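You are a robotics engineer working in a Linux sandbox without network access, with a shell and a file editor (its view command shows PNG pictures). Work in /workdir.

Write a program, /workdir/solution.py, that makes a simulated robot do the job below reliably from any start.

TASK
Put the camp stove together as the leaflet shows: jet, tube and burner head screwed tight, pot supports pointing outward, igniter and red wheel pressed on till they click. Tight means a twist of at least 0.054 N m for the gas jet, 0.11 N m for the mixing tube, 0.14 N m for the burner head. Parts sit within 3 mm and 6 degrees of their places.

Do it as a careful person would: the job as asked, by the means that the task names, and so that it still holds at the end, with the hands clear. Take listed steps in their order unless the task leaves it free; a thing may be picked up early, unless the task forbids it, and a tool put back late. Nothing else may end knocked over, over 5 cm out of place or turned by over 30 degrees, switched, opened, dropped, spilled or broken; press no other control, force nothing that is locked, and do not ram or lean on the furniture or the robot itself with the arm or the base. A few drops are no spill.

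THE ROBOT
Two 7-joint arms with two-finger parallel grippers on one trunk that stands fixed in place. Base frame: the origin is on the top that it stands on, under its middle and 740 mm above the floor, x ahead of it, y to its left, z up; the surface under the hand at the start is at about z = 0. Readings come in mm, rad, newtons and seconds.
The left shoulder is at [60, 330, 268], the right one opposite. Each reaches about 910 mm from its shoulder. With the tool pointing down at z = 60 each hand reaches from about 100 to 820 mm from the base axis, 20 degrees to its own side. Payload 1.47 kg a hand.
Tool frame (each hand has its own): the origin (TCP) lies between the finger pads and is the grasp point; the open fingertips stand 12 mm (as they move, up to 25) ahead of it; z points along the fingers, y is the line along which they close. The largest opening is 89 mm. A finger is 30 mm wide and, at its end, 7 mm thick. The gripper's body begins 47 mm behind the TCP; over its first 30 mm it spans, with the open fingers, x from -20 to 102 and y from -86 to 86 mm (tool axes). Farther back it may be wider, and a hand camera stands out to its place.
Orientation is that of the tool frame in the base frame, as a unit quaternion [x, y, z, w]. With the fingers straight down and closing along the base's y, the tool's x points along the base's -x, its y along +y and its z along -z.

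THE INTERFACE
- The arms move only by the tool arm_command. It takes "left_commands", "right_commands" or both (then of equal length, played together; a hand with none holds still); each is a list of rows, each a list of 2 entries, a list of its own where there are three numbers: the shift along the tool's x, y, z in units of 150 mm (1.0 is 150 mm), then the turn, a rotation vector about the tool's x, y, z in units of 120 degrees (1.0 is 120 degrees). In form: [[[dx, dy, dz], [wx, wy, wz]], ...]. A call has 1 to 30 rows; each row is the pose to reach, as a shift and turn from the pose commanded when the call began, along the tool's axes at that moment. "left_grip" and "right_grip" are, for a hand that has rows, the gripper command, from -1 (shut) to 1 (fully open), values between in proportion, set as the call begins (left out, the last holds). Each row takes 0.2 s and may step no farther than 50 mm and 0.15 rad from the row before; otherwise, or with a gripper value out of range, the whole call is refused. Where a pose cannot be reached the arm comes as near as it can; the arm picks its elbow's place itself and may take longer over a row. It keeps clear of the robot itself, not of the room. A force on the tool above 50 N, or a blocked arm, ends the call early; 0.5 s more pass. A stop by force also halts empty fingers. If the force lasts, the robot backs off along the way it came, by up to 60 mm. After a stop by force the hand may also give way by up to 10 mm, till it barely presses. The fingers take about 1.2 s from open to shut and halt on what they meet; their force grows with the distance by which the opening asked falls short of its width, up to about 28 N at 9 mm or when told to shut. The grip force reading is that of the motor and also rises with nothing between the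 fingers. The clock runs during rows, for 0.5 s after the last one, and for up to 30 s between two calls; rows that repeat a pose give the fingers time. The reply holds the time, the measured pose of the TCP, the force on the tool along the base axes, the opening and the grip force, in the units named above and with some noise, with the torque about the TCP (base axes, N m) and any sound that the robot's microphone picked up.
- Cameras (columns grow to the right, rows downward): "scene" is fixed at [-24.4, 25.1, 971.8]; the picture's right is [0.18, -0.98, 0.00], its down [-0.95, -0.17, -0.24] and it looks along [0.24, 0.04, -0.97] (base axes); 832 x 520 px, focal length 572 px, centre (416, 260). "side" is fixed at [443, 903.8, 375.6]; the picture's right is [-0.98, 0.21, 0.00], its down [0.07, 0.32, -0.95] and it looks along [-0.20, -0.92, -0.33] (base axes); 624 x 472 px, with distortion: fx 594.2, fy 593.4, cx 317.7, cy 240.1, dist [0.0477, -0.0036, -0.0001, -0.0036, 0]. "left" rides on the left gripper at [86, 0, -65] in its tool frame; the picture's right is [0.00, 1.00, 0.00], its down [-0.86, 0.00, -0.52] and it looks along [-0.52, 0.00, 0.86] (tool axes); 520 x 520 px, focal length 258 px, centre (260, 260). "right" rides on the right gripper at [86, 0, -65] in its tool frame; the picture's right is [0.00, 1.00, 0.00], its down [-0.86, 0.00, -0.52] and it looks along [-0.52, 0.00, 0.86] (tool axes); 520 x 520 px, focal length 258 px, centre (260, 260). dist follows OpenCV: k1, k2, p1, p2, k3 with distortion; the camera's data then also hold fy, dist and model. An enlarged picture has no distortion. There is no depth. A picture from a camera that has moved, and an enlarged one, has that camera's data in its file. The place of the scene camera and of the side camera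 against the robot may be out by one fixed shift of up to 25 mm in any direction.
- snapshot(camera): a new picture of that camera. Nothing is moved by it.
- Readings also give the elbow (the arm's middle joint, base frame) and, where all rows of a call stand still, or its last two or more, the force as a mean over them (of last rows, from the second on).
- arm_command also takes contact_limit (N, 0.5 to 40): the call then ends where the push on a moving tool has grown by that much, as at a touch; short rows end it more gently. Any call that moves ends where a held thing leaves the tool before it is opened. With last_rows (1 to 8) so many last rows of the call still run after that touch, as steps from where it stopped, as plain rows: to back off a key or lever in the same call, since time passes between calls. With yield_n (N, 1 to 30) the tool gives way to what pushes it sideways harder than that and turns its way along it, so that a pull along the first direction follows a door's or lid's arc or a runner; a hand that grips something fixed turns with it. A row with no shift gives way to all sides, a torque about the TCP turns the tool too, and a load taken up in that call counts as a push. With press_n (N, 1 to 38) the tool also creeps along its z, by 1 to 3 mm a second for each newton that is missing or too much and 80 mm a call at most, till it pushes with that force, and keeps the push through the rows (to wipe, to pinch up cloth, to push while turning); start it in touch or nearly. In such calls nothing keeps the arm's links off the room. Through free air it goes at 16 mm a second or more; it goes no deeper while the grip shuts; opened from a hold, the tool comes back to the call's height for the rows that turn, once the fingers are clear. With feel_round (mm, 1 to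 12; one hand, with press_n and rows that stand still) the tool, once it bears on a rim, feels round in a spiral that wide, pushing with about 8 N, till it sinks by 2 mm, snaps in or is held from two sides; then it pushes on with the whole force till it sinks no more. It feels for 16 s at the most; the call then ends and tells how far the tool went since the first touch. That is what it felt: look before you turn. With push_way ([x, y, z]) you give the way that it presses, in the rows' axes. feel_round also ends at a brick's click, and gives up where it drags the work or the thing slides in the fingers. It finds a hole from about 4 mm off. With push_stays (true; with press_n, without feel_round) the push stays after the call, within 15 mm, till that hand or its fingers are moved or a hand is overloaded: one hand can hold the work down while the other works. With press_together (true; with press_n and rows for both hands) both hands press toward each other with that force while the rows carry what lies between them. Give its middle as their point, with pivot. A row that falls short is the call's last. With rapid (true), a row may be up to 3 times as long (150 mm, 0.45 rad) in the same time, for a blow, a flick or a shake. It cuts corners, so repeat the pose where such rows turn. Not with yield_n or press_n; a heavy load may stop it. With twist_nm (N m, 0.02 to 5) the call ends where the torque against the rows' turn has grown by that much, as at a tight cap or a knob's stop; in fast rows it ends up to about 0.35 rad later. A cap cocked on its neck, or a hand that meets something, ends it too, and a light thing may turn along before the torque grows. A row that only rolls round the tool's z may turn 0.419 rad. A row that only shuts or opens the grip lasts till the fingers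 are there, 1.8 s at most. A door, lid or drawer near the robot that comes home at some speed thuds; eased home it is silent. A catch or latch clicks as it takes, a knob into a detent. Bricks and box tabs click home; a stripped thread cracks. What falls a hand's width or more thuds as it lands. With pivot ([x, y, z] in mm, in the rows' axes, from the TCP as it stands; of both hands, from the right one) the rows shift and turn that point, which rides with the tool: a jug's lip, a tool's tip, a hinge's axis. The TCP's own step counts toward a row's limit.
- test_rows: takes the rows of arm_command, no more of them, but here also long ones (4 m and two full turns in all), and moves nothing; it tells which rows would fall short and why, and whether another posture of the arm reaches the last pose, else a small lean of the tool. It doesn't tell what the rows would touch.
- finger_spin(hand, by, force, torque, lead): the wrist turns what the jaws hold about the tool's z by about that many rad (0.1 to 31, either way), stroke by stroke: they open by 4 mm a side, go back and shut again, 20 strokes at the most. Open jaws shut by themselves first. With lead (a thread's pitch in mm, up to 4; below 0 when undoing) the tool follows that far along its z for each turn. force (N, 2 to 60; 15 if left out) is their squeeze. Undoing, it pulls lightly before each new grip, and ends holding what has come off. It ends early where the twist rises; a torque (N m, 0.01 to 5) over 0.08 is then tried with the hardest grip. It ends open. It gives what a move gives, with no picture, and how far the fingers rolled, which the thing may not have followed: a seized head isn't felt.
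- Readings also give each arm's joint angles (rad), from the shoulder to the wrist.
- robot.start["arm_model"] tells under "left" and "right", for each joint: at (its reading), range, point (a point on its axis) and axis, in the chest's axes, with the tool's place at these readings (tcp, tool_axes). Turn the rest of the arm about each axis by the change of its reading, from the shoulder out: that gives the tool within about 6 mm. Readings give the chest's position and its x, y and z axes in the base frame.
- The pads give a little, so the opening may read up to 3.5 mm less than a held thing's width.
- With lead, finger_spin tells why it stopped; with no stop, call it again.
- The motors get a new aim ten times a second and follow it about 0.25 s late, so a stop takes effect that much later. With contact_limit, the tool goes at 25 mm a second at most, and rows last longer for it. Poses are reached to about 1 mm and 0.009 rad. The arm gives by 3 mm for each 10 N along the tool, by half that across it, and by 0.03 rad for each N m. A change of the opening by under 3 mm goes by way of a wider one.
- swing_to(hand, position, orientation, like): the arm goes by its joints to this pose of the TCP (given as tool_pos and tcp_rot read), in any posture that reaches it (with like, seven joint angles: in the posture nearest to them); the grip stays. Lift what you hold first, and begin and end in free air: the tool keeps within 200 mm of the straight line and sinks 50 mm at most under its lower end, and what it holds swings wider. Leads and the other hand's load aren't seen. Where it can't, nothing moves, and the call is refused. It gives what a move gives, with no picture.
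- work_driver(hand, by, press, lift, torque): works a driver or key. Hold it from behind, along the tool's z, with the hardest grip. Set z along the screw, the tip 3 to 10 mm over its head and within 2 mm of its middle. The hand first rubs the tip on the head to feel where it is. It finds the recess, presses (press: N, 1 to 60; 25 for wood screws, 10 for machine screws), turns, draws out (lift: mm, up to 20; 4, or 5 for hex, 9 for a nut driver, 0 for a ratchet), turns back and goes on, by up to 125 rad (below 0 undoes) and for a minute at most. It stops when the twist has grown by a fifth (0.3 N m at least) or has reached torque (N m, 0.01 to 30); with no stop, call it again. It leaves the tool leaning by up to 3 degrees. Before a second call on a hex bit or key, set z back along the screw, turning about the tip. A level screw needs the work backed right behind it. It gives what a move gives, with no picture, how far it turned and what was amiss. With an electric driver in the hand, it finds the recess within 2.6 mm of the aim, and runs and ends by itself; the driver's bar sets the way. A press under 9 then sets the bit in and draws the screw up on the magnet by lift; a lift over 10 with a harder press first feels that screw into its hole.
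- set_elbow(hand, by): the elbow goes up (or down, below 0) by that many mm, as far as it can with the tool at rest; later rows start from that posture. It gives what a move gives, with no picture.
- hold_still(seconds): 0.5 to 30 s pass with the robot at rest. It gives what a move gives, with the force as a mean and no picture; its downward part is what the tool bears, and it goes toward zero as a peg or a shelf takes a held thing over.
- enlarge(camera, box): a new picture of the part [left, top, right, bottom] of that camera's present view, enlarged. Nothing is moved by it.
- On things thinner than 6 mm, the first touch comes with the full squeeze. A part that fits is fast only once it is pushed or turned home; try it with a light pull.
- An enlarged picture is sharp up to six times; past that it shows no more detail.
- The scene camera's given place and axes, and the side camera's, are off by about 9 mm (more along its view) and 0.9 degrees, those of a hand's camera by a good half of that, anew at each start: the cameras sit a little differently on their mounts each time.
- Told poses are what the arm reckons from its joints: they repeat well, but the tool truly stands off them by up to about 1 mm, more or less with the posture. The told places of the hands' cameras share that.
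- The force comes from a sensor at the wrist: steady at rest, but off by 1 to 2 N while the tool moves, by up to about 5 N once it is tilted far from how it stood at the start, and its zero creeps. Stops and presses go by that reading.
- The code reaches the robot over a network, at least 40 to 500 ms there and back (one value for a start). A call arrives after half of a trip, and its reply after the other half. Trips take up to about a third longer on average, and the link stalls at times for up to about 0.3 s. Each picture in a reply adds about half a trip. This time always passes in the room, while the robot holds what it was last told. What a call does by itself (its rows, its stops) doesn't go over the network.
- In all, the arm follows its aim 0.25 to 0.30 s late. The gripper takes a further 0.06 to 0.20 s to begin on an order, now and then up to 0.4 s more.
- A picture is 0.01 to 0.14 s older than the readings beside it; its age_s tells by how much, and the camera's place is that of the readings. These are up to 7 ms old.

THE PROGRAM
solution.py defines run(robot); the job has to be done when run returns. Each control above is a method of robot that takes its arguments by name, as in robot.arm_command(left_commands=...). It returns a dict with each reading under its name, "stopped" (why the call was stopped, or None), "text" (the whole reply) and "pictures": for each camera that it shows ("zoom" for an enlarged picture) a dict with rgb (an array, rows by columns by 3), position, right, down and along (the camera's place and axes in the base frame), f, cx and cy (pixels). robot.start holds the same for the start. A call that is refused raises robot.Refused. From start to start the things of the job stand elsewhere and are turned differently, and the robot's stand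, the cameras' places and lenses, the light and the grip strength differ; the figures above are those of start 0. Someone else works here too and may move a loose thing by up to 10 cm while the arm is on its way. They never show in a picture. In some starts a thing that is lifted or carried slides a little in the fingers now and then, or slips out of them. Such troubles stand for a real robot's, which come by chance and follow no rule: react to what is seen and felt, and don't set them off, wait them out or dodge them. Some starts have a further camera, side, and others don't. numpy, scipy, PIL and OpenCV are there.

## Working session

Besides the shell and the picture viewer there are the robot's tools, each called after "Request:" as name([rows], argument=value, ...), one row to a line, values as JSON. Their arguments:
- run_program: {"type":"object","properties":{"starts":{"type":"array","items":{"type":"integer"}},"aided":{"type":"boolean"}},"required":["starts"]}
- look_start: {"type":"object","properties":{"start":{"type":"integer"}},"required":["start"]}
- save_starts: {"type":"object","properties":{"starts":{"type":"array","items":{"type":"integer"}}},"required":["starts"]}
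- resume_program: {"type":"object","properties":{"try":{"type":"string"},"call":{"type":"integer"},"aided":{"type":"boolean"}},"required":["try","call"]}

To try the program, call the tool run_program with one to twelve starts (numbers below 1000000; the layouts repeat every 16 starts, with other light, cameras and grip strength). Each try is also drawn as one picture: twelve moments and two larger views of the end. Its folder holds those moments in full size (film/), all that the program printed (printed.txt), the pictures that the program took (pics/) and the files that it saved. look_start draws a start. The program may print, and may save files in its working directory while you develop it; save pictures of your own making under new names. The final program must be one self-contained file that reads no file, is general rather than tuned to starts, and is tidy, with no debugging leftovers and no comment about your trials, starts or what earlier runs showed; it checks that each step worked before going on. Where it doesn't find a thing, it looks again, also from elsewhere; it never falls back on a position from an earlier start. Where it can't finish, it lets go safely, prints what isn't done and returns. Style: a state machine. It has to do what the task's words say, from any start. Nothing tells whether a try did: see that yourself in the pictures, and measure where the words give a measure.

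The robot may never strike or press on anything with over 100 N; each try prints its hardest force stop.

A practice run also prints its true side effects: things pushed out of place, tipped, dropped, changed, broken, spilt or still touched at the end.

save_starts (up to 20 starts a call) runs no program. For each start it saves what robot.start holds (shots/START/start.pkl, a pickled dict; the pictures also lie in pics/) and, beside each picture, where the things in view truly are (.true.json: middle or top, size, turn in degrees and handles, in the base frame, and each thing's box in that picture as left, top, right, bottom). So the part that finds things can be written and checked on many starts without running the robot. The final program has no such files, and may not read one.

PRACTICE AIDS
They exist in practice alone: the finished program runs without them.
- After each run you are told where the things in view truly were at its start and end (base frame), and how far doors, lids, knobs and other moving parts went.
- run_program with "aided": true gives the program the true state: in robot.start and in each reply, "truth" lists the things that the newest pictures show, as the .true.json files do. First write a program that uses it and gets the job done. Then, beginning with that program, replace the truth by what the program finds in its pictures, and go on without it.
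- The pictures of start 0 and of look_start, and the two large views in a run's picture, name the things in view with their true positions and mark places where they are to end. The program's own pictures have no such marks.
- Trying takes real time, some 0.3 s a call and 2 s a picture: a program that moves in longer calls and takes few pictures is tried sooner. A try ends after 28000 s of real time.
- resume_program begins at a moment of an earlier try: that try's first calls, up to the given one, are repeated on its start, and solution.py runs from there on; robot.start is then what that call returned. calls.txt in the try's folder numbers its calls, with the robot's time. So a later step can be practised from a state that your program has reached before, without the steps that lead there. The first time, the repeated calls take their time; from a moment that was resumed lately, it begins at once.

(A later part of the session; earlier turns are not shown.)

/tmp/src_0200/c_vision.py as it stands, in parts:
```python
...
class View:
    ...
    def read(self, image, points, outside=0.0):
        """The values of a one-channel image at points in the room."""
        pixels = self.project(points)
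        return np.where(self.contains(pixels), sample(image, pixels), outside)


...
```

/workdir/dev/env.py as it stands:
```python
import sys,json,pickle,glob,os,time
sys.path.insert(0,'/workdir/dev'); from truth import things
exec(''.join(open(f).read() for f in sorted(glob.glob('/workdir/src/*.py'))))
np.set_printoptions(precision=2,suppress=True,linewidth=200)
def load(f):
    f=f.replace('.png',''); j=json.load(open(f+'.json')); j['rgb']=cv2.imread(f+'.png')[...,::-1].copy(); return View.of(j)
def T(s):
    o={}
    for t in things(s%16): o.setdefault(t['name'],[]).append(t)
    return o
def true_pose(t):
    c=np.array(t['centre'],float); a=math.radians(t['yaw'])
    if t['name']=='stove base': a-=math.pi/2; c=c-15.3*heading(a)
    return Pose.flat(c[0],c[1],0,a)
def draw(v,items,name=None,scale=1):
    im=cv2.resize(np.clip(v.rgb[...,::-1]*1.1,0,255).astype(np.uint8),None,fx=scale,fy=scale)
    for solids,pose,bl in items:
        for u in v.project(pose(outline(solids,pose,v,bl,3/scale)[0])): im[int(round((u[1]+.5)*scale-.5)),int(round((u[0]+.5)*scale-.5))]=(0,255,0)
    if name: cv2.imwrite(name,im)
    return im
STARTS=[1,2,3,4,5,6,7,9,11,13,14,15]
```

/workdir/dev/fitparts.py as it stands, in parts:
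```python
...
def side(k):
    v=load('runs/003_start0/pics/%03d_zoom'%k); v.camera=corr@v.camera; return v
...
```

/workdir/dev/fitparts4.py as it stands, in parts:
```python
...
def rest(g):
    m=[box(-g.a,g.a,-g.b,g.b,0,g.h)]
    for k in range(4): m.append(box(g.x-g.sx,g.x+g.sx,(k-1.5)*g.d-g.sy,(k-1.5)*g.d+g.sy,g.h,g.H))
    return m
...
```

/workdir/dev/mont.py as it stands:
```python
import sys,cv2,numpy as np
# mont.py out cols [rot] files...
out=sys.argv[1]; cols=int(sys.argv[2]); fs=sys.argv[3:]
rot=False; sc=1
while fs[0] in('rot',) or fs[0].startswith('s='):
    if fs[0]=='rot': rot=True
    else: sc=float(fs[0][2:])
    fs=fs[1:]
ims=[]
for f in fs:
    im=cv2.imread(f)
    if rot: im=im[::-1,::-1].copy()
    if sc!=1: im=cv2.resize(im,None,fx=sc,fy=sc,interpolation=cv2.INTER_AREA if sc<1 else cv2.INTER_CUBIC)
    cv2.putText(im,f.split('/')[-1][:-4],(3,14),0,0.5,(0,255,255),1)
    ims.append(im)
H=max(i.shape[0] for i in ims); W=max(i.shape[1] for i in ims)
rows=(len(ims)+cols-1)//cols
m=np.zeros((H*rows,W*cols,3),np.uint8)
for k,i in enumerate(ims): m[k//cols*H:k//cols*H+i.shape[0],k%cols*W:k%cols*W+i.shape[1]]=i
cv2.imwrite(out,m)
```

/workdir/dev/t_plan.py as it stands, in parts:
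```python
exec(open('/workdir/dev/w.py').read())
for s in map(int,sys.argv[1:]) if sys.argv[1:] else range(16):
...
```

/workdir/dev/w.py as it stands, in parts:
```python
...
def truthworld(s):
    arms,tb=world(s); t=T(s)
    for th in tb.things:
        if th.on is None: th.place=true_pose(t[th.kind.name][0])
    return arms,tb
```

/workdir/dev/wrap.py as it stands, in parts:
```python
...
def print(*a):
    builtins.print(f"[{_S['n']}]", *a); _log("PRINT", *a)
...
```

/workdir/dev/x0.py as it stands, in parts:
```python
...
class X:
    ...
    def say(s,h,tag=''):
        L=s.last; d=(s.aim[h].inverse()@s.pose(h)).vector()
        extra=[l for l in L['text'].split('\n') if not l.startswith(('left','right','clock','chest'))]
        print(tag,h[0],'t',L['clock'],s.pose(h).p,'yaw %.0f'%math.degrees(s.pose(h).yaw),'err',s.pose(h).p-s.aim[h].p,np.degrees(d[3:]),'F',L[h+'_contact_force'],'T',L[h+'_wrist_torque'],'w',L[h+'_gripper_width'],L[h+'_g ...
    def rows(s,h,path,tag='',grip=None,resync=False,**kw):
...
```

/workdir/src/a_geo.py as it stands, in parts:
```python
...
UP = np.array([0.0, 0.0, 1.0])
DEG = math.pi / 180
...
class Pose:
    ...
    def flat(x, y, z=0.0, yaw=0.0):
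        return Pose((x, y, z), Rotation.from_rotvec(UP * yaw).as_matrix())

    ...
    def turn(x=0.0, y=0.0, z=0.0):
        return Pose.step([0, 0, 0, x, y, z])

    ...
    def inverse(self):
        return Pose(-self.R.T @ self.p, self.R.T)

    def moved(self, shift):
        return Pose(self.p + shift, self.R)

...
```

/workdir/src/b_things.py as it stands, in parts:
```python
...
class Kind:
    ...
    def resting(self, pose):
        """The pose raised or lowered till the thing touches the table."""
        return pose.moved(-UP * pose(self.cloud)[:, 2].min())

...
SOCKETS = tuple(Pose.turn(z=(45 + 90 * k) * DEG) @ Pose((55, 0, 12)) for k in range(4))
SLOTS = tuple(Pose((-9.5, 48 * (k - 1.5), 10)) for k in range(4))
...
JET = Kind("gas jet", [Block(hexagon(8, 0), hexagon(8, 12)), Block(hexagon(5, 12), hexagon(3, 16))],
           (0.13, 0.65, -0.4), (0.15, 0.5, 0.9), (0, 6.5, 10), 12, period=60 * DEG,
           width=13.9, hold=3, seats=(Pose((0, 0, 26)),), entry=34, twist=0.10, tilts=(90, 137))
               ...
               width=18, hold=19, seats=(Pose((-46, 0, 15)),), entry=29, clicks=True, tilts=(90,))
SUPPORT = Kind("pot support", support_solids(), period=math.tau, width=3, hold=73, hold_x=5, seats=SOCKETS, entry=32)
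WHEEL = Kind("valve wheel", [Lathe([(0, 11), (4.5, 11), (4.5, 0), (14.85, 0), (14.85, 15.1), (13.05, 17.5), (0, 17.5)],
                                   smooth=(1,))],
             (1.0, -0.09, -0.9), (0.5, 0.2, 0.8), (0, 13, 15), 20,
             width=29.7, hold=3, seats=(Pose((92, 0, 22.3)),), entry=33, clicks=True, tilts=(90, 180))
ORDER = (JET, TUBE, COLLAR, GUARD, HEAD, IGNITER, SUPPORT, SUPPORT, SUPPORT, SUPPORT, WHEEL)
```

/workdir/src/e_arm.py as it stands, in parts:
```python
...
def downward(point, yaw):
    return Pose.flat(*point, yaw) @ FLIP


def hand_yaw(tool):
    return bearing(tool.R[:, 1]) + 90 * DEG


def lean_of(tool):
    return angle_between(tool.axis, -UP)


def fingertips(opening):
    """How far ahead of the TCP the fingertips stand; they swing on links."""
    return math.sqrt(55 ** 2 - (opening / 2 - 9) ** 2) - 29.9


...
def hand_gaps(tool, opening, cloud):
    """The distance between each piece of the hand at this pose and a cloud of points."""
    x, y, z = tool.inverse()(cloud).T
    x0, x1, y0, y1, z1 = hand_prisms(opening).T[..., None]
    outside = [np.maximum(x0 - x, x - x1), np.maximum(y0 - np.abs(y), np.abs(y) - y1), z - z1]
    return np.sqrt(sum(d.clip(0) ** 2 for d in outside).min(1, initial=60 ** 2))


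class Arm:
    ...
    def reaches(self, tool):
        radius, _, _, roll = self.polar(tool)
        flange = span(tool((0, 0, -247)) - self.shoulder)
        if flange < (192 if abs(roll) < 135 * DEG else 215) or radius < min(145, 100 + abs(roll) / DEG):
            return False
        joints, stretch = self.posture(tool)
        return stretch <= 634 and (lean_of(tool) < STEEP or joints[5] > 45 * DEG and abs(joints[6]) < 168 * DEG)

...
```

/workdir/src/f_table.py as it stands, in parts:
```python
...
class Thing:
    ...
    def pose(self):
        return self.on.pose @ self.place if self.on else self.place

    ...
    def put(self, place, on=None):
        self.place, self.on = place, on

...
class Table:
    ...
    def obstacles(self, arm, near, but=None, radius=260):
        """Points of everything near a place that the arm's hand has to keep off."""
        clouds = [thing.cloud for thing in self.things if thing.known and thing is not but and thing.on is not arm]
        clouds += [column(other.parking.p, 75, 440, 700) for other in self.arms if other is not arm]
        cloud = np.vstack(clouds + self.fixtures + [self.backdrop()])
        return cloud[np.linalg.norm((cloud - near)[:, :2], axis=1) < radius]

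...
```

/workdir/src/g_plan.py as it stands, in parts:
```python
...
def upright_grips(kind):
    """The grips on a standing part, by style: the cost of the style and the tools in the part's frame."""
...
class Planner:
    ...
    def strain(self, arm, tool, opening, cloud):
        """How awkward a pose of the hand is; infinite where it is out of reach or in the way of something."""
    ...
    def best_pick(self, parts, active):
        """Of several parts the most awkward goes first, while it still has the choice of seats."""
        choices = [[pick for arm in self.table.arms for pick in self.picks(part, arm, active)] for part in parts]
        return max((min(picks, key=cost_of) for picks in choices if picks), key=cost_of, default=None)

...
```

```bash
cd /workdir; for r in runs/019_* runs/023_* runs/024_*; do awk -v r=$(basename $r) '/^== /{st=$2} /fit /{ if ((st=="CARRY"||st=="GRASP") && $0 !~ /base|rest/) { s=$0; sub(/.*moved=\[/,"",s); sub(/\].*/,"",s); n=split(s,a," "); if (a[3]<-1.5||a[3]>1.5) print r, st, $0 } }' $r/log.txt | sed 's/  */ /g' | cut -c1-170; done; grep -c . /dev/null; for r in 024_start112 024_start103 023_start1002; do grep -h "n23 conta=4\|comma=23 conta=4" runs/$r/log.txt | awk '{print $1}' | head -0; done; grep -h "gripper_force\|grip force" runs/024_start112/calls.txt | head -3; head -c 1500 runs/024_start112/calls.txt
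```

```text
019_start101 CARRY [51] fit gas jet q=0.45 p=[290.1 133.1 48.1] yaw=103.8 tilt=1.3 moved=[-1.2 -5.1 -4.4] ERR=[ 0.1 -4.7 -3.9]
019_start101 CARRY [53] fit gas jet q=0.53 p=[291.1 141.1 53.1] yaw=104.0 tilt=7.5 moved=[ 1. 2.9 14.7] ERR=[0.8 2.1 1. ]
019_start101 CARRY [450] fit igniter q=0.92 p=[335.8 137.1 106. ] yaw=14.4 tilt=0.1 moved=[ 0. -0. -2.9] ERR=[-0.2 0.1 2.5]
023_start1002 GRASP [102] fit mixing tube q=0.59 p=[216.5 299.3 -0.4] yaw=0.0 tilt=6.3 moved=[ 4.6 -1.2 -16.3] ERR=[-2.5 -0.2 -3. ]
023_start1002 CARRY [107] fit mixing tube q=0.47 p=[186. 9.3 57.9] yaw=84.2 tilt=1.1 moved=[-0.6 2.2 -2.5] ERR=[-0.5 -0.5 1.4]
023_start1002 CARRY [109] fit mixing tube q=0.95 p=[185.8 7.8 56.5] yaw=84.2 tilt=3.7 moved=[-0.9 0.9 9.7] ERR=[-0.5 -0.4 -0.1]
023_start1002 GRASP [313] fit igniter q=0.79 p=[325.1 175.1 28.1] yaw=-0.0 tilt=0.2 moved=[-0.7 1.8 -1.8] ERR=[-0.7 2. 1.6]
023_start1002 CARRY [318] fit igniter q=0.78 p=[181.2 -41. 111.2] yaw=-21.1 tilt=0.0 moved=[ 0.1 -1.3 1.6] ERR=[0.2 1. 2.7]
023_start1004 CARRY [286] fit igniter q=0.74 p=[208. 57.5 108.4] yaw=-167.4 tilt=1.3 moved=[ 0.8 0.1 -2.1] ERR=[2.7 0.5 1.9]
024_start113 GRASP [294] fit igniter q=0.81 p=[386.9 34. 29. ] yaw=-0.2 tilt=0.3 moved=[-0.6 1.2 -1.6] ERR=[-1. 0.8 1.5]
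0
1 2.6 s swing_to
2 5.3 s swing_to
3 5.7 s snapshot
4 15.2 s swing_to
5 16.3 s arm_command
6 16.6 s enlarge
7 18.7 s arm_command
8 19.9 s arm_command
9 20.2 s enlarge
10 25.2 s arm_command
11 26.4 s arm_command
12 27.0 s enlarge
13 32.0 s arm_command
14 33.2 s arm_command
15 33.5 s enlarge
16 37.8 s arm_command
17 40.9 s swing_to
18 43.6 s swing_to
19 44.7 s arm_command
20 45.0 s enlarge
21 47.2 s arm_command
22 48.3 s arm_command
23 48.6 s enlarge
24 53.1 s arm_command
25 54.2 s arm_command
26 54.5 s enlarge
27 58.5 s arm_command
28 59.6 s arm_command
29 60.0 s enlarge
30 64.2 s arm_command
31 69.2 s swing_to
32 71.9 s swing_to
33 73.0 s arm_command
34 74.1 s arm_command
35 74.5 s enlarge
36 76.2 s arm_command
37 77.9 s arm_command
38 79.0 s arm_command
39 79.3 s enlarge
40 81.0 s arm_command
41 82.7 s arm_command
42 84.0 s arm_command
43 85.3 s arm_command
44 87.0 s arm_command
45 88.9 s arm_command
46 90.0 s arm_command
47 90.4 s enlarge
48 92.2 s arm_command
49 95.5 s swing_to
50 97.1 s arm_command
51 98.2 s arm_command
52 98.6 s enlarge
53 99.9 s arm_command
54 100.2 s enlarge
55 102.0 s arm_command
56 104.0 s arm_command
57 105.5 s arm_command
58 107.2 s arm_command
59 108.3 s arm_command
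60 109.6 s arm_command
61 111.0 s arm_command
62 112.7 s arm_command
63 116.7 s arm_command
64 118.0 s arm_command
65 119.1 s arm_command
66 122.7 s arm_command
67 124.5 s arm_command
68 128.3 s arm_command
69 130.1 s arm_command
70 131.2 s arm_command
71 134.8 s arm_command
72 136.3 s 
```

```bash
cd /workdir; cat dev/w.py dev/t_plan.py; export OMP_NUM_THREADS=1 OPENBLAS_NUM_THREADS=1; cat > /tmp/t.py <<'EOF'
exec(open('/workdir/dev/w.py').read())
arms,tb=truthworld(2)
part=[t for t in tb.things if t.kind is JET][0]; print(part.pose.p, part.pose.yaw/DEG)
for yaw in (19-90,19,49,4,34):
  part.put(Pose.flat(75.1,-75.7,0,yaw*DEG)); pl=Planner(tb); pk=pl.best_pick([part],arms[0]); print(yaw, pk and (pk.cost,pk.arm.side,lean_of(pk.tool)/DEG))
part.put(Pose.flat(75.1,-75.7,0,19*DEG))
for arm in arms:
  cloud=tb.obstacles(arm,part.pose.p,but=part)
  for style,grips in upright_grips(JET)[:5]:
    for g in grips:
      t=part.pose@g; print(arm.side,'%.0f'%style,'yaw %.0f'%(hand_yaw(t)/DEG),arm.reaches(t),arm.reaches(t.moved(UP*150)),hand_gaps(t,28,cloud).round(0))
EOF
python /tmp/t.py | head -70
```

```text
exec(open('/workdir/dev/env.py').read())
class Fake:
    def __init__(s,st): s.start=pickle.load(open(f'/workdir/shots/{st}/start.pkl','rb'))
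def setpose(a,P): a.readings[a.side+'_tool_pos']=P.p; a.readings[a.side+'_tcp_rot']=Rotation.from_matrix(P.R).as_quat(); a.aim=P
def world(s,parked=True):
    r=Fake(s); rd=dict(r.start); arms=[Arm(r,h,rd) for h in('left','right')]
    if parked:
        for a in arms: setpose(a,a.parking)
    return arms,Table(arms)
def truthworld(s):
    arms,tb=world(s); t=T(s)
    for th in tb.things:
        if th.on is None: th.place=true_pose(t[th.kind.name][0])
    return arms,tb
exec(open('/workdir/dev/w.py').read())
for s in map(int,sys.argv[1:]) if sys.argv[1:] else range(16):
    arms,tb=truthworld(s); pl=Planner(tb); act=arms[0]; o=f'{s:2}'; t0=time.time()
    for kind in ORDER:
        parts=[x for x in tb.things if x.kind is kind and not x.done]
        pk=pl.best_pick(parts,act)
        if pk is None: o+=f' |{kind.name[-4:]} NONE'; part=parts[0]; part.done=True; part.put(kind.seats[len(parts)-1],tb.base); continue
        part=pk.part; act=pk.arm; H=pk.tool.inverse()@part.pose; tg=pl.best_seat(part,act,H)
        lean=angle_between(pk.tool.axis,-UP)/DEG
        g1=hand_gaps(pk.tool,kind.width+14,tb.obstacles(act,pk.tool.p,part)).min()
        o+=f' |{kind.name[-4:]} {act.side[0]}'+(f'/{lean:.0f}' if lean>3 else '')+f' {pk.cost:.0f}'+(f' g{g1:.0f}' if g1<8 else '')
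        if abs(act.polar(pk.tool)[3])>155*DEG: o+=' R'
        if tg is None: o+=' RELAY'
        elif kind.twist:
            a=pl.free_arc(part,act)
            if a[1]-a[0]<5.5: o+=f' arc{(a[1]-a[0])/DEG:.0f}'
        if tg:
            setpose(act,pk.tool); n=len(pl.route(act,tg.pose@H.inverse())); o+='*'*(n-2); setpose(act,(tg.pose@H.inverse()))
            if abs(act.polar(act.aim)[3])>155*DEG and not kind.twist: o+=' S'
        part.put(tg.seat if tg else kind.seats[0],tb.base); part.done=True
        if tg and len(pl.viewpoints(part,act))<3: o+=' NOVIEW'
    print(o,'%.1fs'%(time.time()-t0),flush=True)
[ 76. -76.   0.] 19.0
-71 None
19 (np.float64(26.95541879762552), 'left', 0.0)
49 None
4 (np.float64(31.701725495022796), 'left', 0.0)
34 (np.float64(36.12677347143462), 'left', 9.999999999999975)
left 0 yaw 49 True True [26. 21.  0.  7.  0. 34. 60.]
left 0 yaw 109 True True [35. 32. 28. 27.  7.  0. 60.]
left 0 yaw 169 True True [27. 20.  0.  4.  0.  0. 60.]
left 0 yaw 229 True True [26. 21.  0.  7.  0. 60. 60.]
left 0 yaw -71 True True [35. 32. 28. 27.  7. 39. 60.]
left 0 yaw -11 True True [27. 20.  0.  4.  0. 29. 60.]
left 4 yaw 49 True True [19. 12.  0.  1.  0. 27. 60.]
left 4 yaw 109 True True [24. 23. 20. 19.  0.  0. 60.]
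left 4 yaw 169 True True [25. 18.  0.  2.  0.  0. 60.]
left 4 yaw 229 True True [31. 26.  0. 11.  2. 60. 60.]
left 4 yaw -71 True True [31. 30. 29. 34. 20. 35. 48.]
left 4 yaw -11 True True [28. 22.  5.  6.  3. 29. 60.]
left 4 yaw 49 True True [31. 26.  0. 11.  2. 27. 60.]
left 4 yaw 109 True True [31. 30. 29. 34. 20.  0. 48.]
left 4 yaw 169 True True [28. 22.  5.  6.  3.  8. 60.]
left 4 yaw 229 True True [19. 12.  0.  1.  0. 58. 60.]
left 4 yaw -71 True True [24. 23. 20. 19.  0. 42. 60.]
left 4 yaw -11 True True [25. 18.  0.  2.  0. 30. 60.]
left 6 yaw 49 True True [18. 11.  0.  0.  0. 13. 60.]
left 6 yaw 109 True True [11. 11.  8.  5.  0.  0. 60.]
left 6 yaw 169 True True [18. 12.  0.  0.  0.  0. 60.]
left 6 yaw 229 True True [34. 27.  0. 12.  7. 60. 51.]
left 6 yaw -71 True True [31. 32. 27. 37. 12. 29.  8.]
left 6 yaw -11 True True [28. 26. 13. 15.  9. 28. 47.]
left 6 yaw 49 True True [34. 27.  0. 12.  7. 22. 51.]
left 6 yaw 109 True True [31. 32. 27. 37. 12.  0.  8.]
left 6 yaw 169 True True [28. 26. 13. 15.  9. 17. 47.]
left 6 yaw 229 True True [18. 11.  0.  0.  0. 54. 60.]
left 6 yaw -71 True True [11. 11.  8.  5.  0. 47. 60.]
left 6 yaw -11 True True [18. 12.  0.  0.  0. 35. 60.]
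right 0 yaw 49 True True [26. 21.  0.  7.  0. 34. 60.]
right 0 yaw 109 True True [35. 32. 28. 27.  7.  0. 60.]
right 0 yaw 169 True True [27. 20.  0.  4.  0.  0. 60.]
right 0 yaw 229 True True [26. 21.  0.  7.  0. 60. 60.]
right 0 yaw -71 True True [35. 32. 28. 27.  7. 39. 60.]
right 0 yaw -11 True True [27. 20.  0.  4.  0. 29. 60.]
right 4 yaw 49 True True [19. 12.  0.  1.  0. 27. 60.]
right 4 yaw 109 True True [24. 23. 20. 19.  0.  0. 60.]
right 4 yaw 169 True True [25. 18.  0.  2.  0.  0. 60.]
right 4 yaw 229 True True [31. 26.  0. 11.  2. 60. 60.]
right 4 yaw -71 True True [31. 30. 29. 34. 20. 35. 60.]
right 4 yaw -11 True True [28. 22.  5.  6.  3. 29. 60.]
right 4 yaw 49 True True [31. 26.  0. 11.  2. 27. 60.]
right 4 yaw 109 True True [31. 30. 29. 34. 20.  0. 60.]
right 4 yaw 169 True True [28. 22.  5.  6.  3.  8. 60.]
right 4 yaw 229 True True [19. 12.  0.  1.  0. 58. 60.]
right 4 yaw -71 True True [24. 23. 20. 19.  0. 42. 60.]
right 4 yaw -11 True True [25. 18.  0.  2.  0. 30. 60.]
right 6 yaw 49 True True [18. 11.  0.  0.  0. 13. 60.]
right 6 yaw 109 True True [11. 11.  8.  5.  0.  0. 60.]
right 6 yaw 169 True True [18. 12.  0.  0.  0.  0. 60.]
right 6 yaw 229 False False [34. 27.  0. 12.  7. 60. 51.]
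right 6 yaw -71 False False [31. 32. 34. 43. 21. 29. 36.]
right 6 yaw -11 True True [28. 26. 13. 15.  9. 28. 60.]
right 6 yaw 49 True True [34. 27.  0. 12.  7. 22. 51.]
right 6 yaw 109 False False [31. 32. 34. 43. 21.  0. 36.]
right 6 yaw 169 True True [28. 26. 13. 15.  9. 17. 60.]
right 6 yaw 229 True True [18. 11.  0.  0.  0. 54. 60.]
right 6 yaw -71 True True [11. 11.  8.  5.  0. 47. 60.]
right 6 yaw -11 True True [18. 12.  0.  0.  0. 35. 60.]
```

```bash
cd /workdir; ls runs/024_start114/*.jpg | tail -3; python dev/mont.py /tmp/m.png 2 s=1.2 runs/024_start114/ov_035_table.jpg runs/024_start103/ov_35*_table.jpg
```

```text
runs/024_start114/ov_026_base.jpg
runs/024_start114/ov_029_base.jpg
runs/024_start114/ov_035_table.jpg
```

View /tmp/m.png

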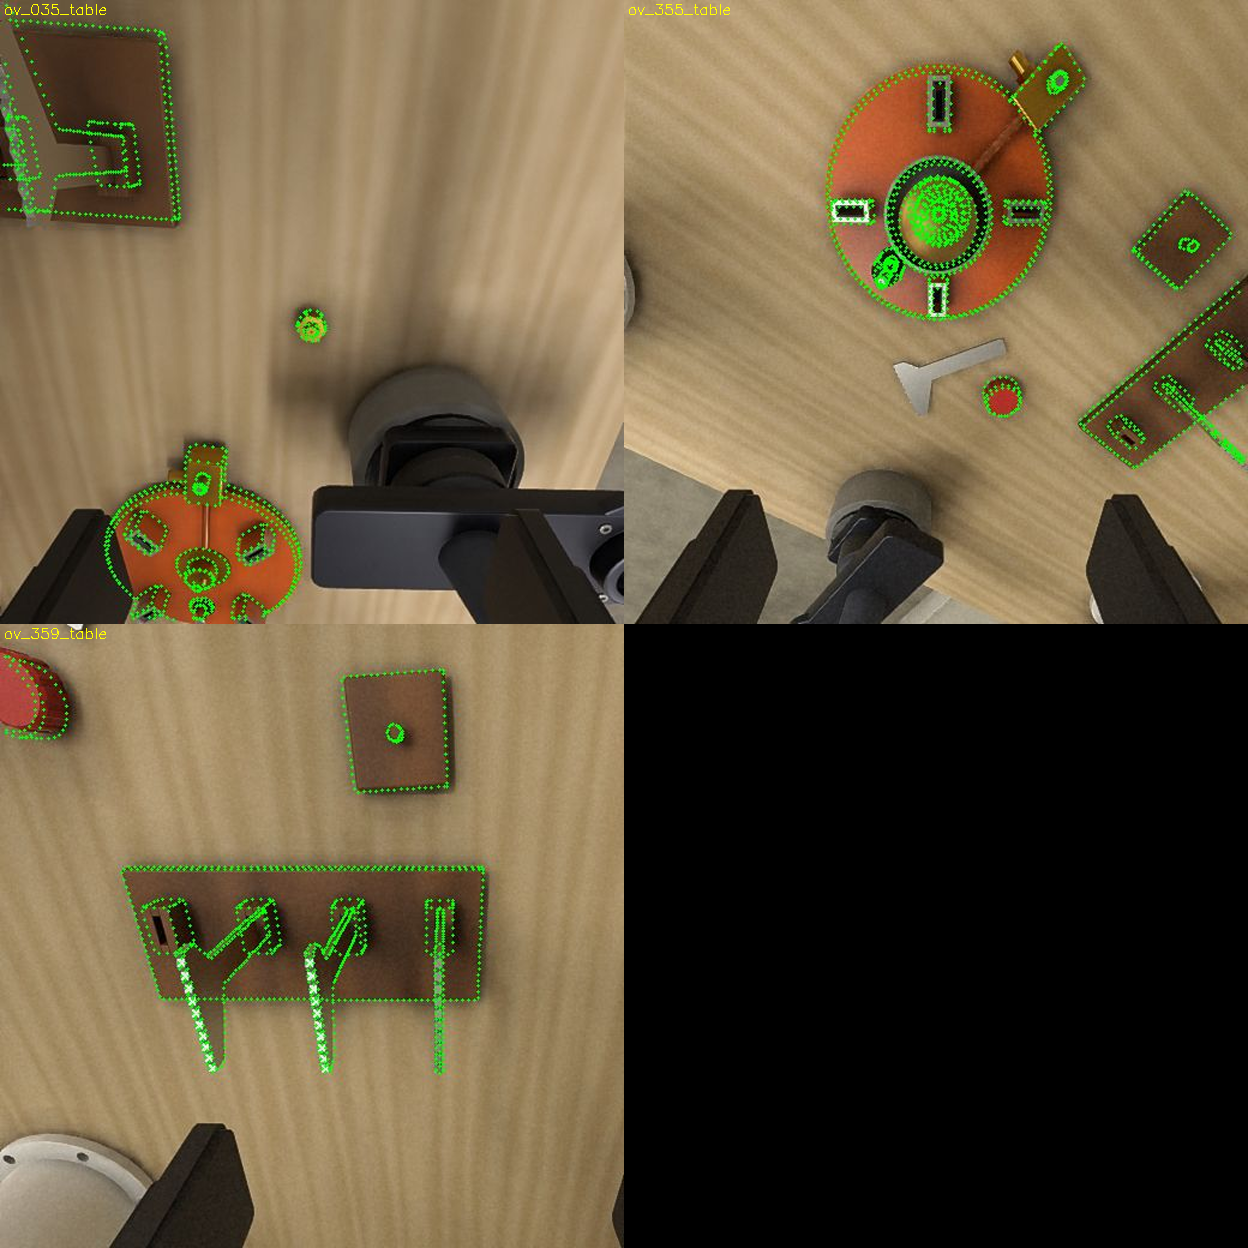

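```bash
cd /workdir; cat dev/truth.py; export OMP_NUM_THREADS=1 OPENBLAS_NUM_THREADS=1; cat > /tmp/t.py <<'EOF'
exec(open('/workdir/dev/w.py').read())
arms,tb=truthworld(2)
part=[t for t in tb.things if t.kind is JET][0]
part.put(Pose.flat(75.1,-75.7,0,49*DEG))
arm=arms[0]
cloud=tb.obstacles(arm,part.pose.p,but=part)
for style,grips in upright_grips(JET):
    for g in grips:
      t=part.pose@g; gp=hand_gaps(t,28,cloud); gq=np.min([hand_gaps(t.moved(UP*z),28,cloud) for z in (0,12,24,36)],0)
      if np.sum(gp<1)<2: print('%.0f'%style,'yaw %.0f'%(hand_yaw(t)/DEG),[a.reaches(t) for a in arms],gp.round(0),gq.round(0))
EOF
python /tmp/t.py | head -70
```

```text
import json,glob,numpy as np
def things(s):
    th={}
    for f in glob.glob(f'/workdir/shots/{s}/pics/*.true.json'):
        for x in json.load(open(f))['things']: th[(x['name'],tuple(x['centre']))]=x
    return [x for k,x in sorted(th.items())]
if __name__=='__main__':
  for s in range(16):
    o=[]
    for x in things(s):
        c=np.array(x['centre'][:2]); l=np.linalg.norm(c-[60,330]); r=np.linalg.norm(c-[60,-330])
        if x['name'] in('leaflet','peg block','slotted rest'): continue
        okl=225<l<700; okr=225<r<700
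        if x['name']=='stove base' or not(okl or okr) or np.linalg.norm(c)<200: o.append(f"{x['name']} {c.astype(int).tolist()} L{l:.0f} R{r:.0f}")
    print(s,' | '.join(o))
0 yaw 79 [True, True] [31. 25.  3. 11.  0.  2. 60.] [31. 25.  3. 11.  0.  2. 60.]
0 yaw 259 [True, True] [31. 25.  3. 11.  0. 60. 60.] [31. 25.  3. 11.  0. 60. 60.]
0 yaw -41 [True, True] [28. 24. 21. 20.  0.  8. 60.] [28. 24. 21. 20.  0.  8. 60.]
4 yaw 259 [True, False] [28. 24.  5. 14. 10. 56. 60.] [27. 23.  5. 14. 10. 56. 60.]
4 yaw -41 [True, True] [33. 31. 27. 27. 10.  0. 57.] [28. 25. 22. 27. 10.  0. 57.]
4 yaw 79 [True, True] [28. 24.  5. 14. 10.  0. 60.] [27. 23.  5. 14. 10.  0. 60.]
4 yaw 139 [True, True] [33. 31. 27. 27. 10.  0. 57.] [28. 25. 22. 27. 10.  0. 57.]
4 yaw -41 [True, True] [17. 12.  8.  7.  0. 16. 60.] [17. 12.  8.  7.  0. 16. 60.]
6 yaw 259 [True, False] [28. 26. 10. 21. 23. 16. 49.] [27. 25. 10. 21. 23. 16. 49.]
6 yaw 79 [True, False] [28. 26. 10. 21. 23.  0. 49.] [27. 25. 10. 21. 23.  0. 49.]
9 yaw 259 [True, False] [28. 28. 15. 30. 32.  0.  7.] [28. 28. 15. 30. 32.  0.  7.]
9 yaw 19 [True, True] [30. 23.  0.  7.  4. 40. 60.] [30. 23.  0.  7.  4. 40. 60.]
9 yaw 79 [True, False] [28. 28. 15. 30. 32.  0.  7.] [28. 28. 15. 30. 32.  0.  7.]
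9 yaw 199 [True, True] [30. 23.  0.  7.  4. 35. 60.] [30. 23.  0.  7.  4. 35. 60.]
11 yaw 19 [True, True] [31. 24.  4.  9.  9. 37. 60.] [30. 23.  0.  9.  9. 37. 60.]
```

```bash
cd /workdir; grep -n "def true_pose" -A8 dev/env.py; export OMP_NUM_THREADS=1 OPENBLAS_NUM_THREADS=1; cat > /tmp/t.py <<'EOF'
exec(open('/workdir/dev/w.py').read())
import glob
for f in sorted(glob.glob('runs/022_*/drops.json')):
    for r in json.load(open(f)):
        t=r['truth']
        if t['name']=='pot support': print(f[5:18],t['centre'],t['tilt'],[l['name'] for l in r['looks']])
for s in range(16):
    arms,tb=truthworld(s); pl=Planner(tb); o=f'{s:2}'
    sup=[t for t in tb.things if t.kind is SUPPORT]
    for t in tb.things:
        if t.kind in ORDER and t.kind not in (SUPPORT,WHEEL): t.put(t.kind.seats[0],tb.base)
    for t,seat in zip(sup[1:],SOCKETS): t.put(seat,tb.base)
    part=sup[0]; flat=SUPPORT.resting(Pose.turn(y=90*DEG)@Pose.turn(z=90*DEG))
    for arm in arms:
        cloud=tb.obstacles(arm,tb.rest.pose.p,but=part,radius=750); o+=' | '+arm.side[0]
        for (x,z,w) in ((0,62,14),(9.5,90,53)):
          o+=' '
          for th in (6,10,15,25,35):
            grip=flat.inverse()@downward(flat((x,0,z))*(1,1,0),0)@Pose.turn(y=-th*DEG)@Pose((-15,0,-fingertips(w)))
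            c=[pl.strain(arm,tb.rest.pose@sl@Pose.turn(z=a)@grip,w+8,cloud) for sl in SLOTS for a in (0,math.pi)]
            o+=' %d'%sum(np.isfinite(c))
    print(o)
EOF
python /tmp/t.py
```

```text
11:def true_pose(t):
12-    c=np.array(t['centre'],float); a=math.radians(t['yaw'])
13-    if t['name']=='stove base': a-=math.pi/2; c=c-15.3*heading(a)
14-    return Pose.flat(c[0],c[1],0,a)
15-def draw(v,items,name=None,scale=1):
16-    im=cv2.resize(np.clip(v.rgb[...,::-1]*1.1,0,255).astype(np.uint8),None,fx=scale,fy=scale)
17-    for solids,pose,bl in items:
18-        for u in v.project(pose(outline(solids,pose,v,bl,3/scale)[0])): im[int(round((u[1]+.5)*scale-.5)),int(round((u[0]+.5)*scale-.5))]=(0,255,0)
19-    if name: cv2.imwrite(name,im)
022_start12/d [309.0, -87.0, 12.0] 90 ['drop_7_200', 'drop_7_82']
022_start12/d [377.0, -235.0, 12.0] 90 ['drop_8_200', 'drop_8_82']
022_start12/d [261.0, -148.0, 2.0] 90 ['drop_9_200', 'drop_9_72']
022_start12/d [293.0, -134.0, 4.0] 91 ['drop_10_200', 'drop_10_74']
022_start3/dr [95.0, -167.0, 12.0] 90 []
022_start3/dr [182.0, -173.0, 12.0] 90 ['drop_7_200', 'drop_7_82']
022_start3/dr [263.0, -162.0, 2.0] 90 ['drop_8_200', 'drop_8_72']
022_start8/dr [173.0, -211.0, 12.0] 90 []
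022_start8/dr [262.0, -194.0, 12.0] 90 ['drop_8_200', 'drop_8_82']
022_start8/dr [302.0, -93.0, 8.0] 81 ['drop_9_200', 'drop_9_78']
 0 | l  0 0 0 0 0  1 1 1 0 0 | r  0 0 0 0 2  0 0 0 4 3
 1 | l  0 0 0 0 0  0 0 0 0 0 | r  0 0 0 0 0  0 0 0 0 0
 2 | l  0 0 0 0 0  1 1 0 0 0 | r  0 0 0 0 2  0 0 0 3 2
 3 | l  0 0 0 0 0  0 0 0 0 0 | r  0 0 0 0 3  0 0 0 1 4
 4 | l  0 0 0 0 3  0 0 0 0 3 | r  0 0 0 0 3  0 0 0 0 3
 5 | l  0 0 0 0 0  0 0 0 0 0 | r  0 0 0 0 0  0 0 0 3 2
 6 | l  0 0 0 0 0  0 0 0 0 0 | r  2 4 4 4 4  4 4 4 4 4
 7 | l  0 0 0 3 3  0 0 0 3 4 | r  0 0 0 3 4  0 0 0 3 4
 8 | l  0 0 0 0 0  0 0 0 0 0 | r  0 0 0 0 0  0 0 0 1 0
 9 | l  0 0 1 1 1  0 0 1 3 3 | r  0 0 0 3 4  0 0 0 4 4
10 | l  0 1 1 1 1  0 0 0 1 2 | r  0 0 0 0 2  0 0 0 1 2
11 | l  0 0 0 1 4  0 0 0 2 4 | r  0 0 0 1 4  0 0 0 2 4
12 | l  0 0 0 2 0  0 0 2 2 0 | r  0 0 0 4 3  0 0 0 4 3
13 | l  0 0 0 0 0  0 0 0 0 0 | r  2 4 4 4 4  4 4 4 4 4
14 | l  0 0 0 0 0  0 0 0 0 0 | r  0 0 0 0 3  0 0 0 4 3
15 | l  0 0 0 0 0  0 0 0 0 0 | r  0 0 0 0 0  0 0 0 0 0
```

```bash
cd /workdir; python dev/mont.py /tmp/m.png 4 s=0.6 runs/022_start12/drop_{7,8,9,10}_200.png runs/022_start3/drop_{7,8}_200.png runs/022_start8/drop_{8,9}_200.png runs/022_start12/drop_7_82.png runs/022_start12/drop_10_74.png runs/022_start3/drop_8_72.png runs/022_start8/drop_9_78.png
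```

```text
(no output)
```

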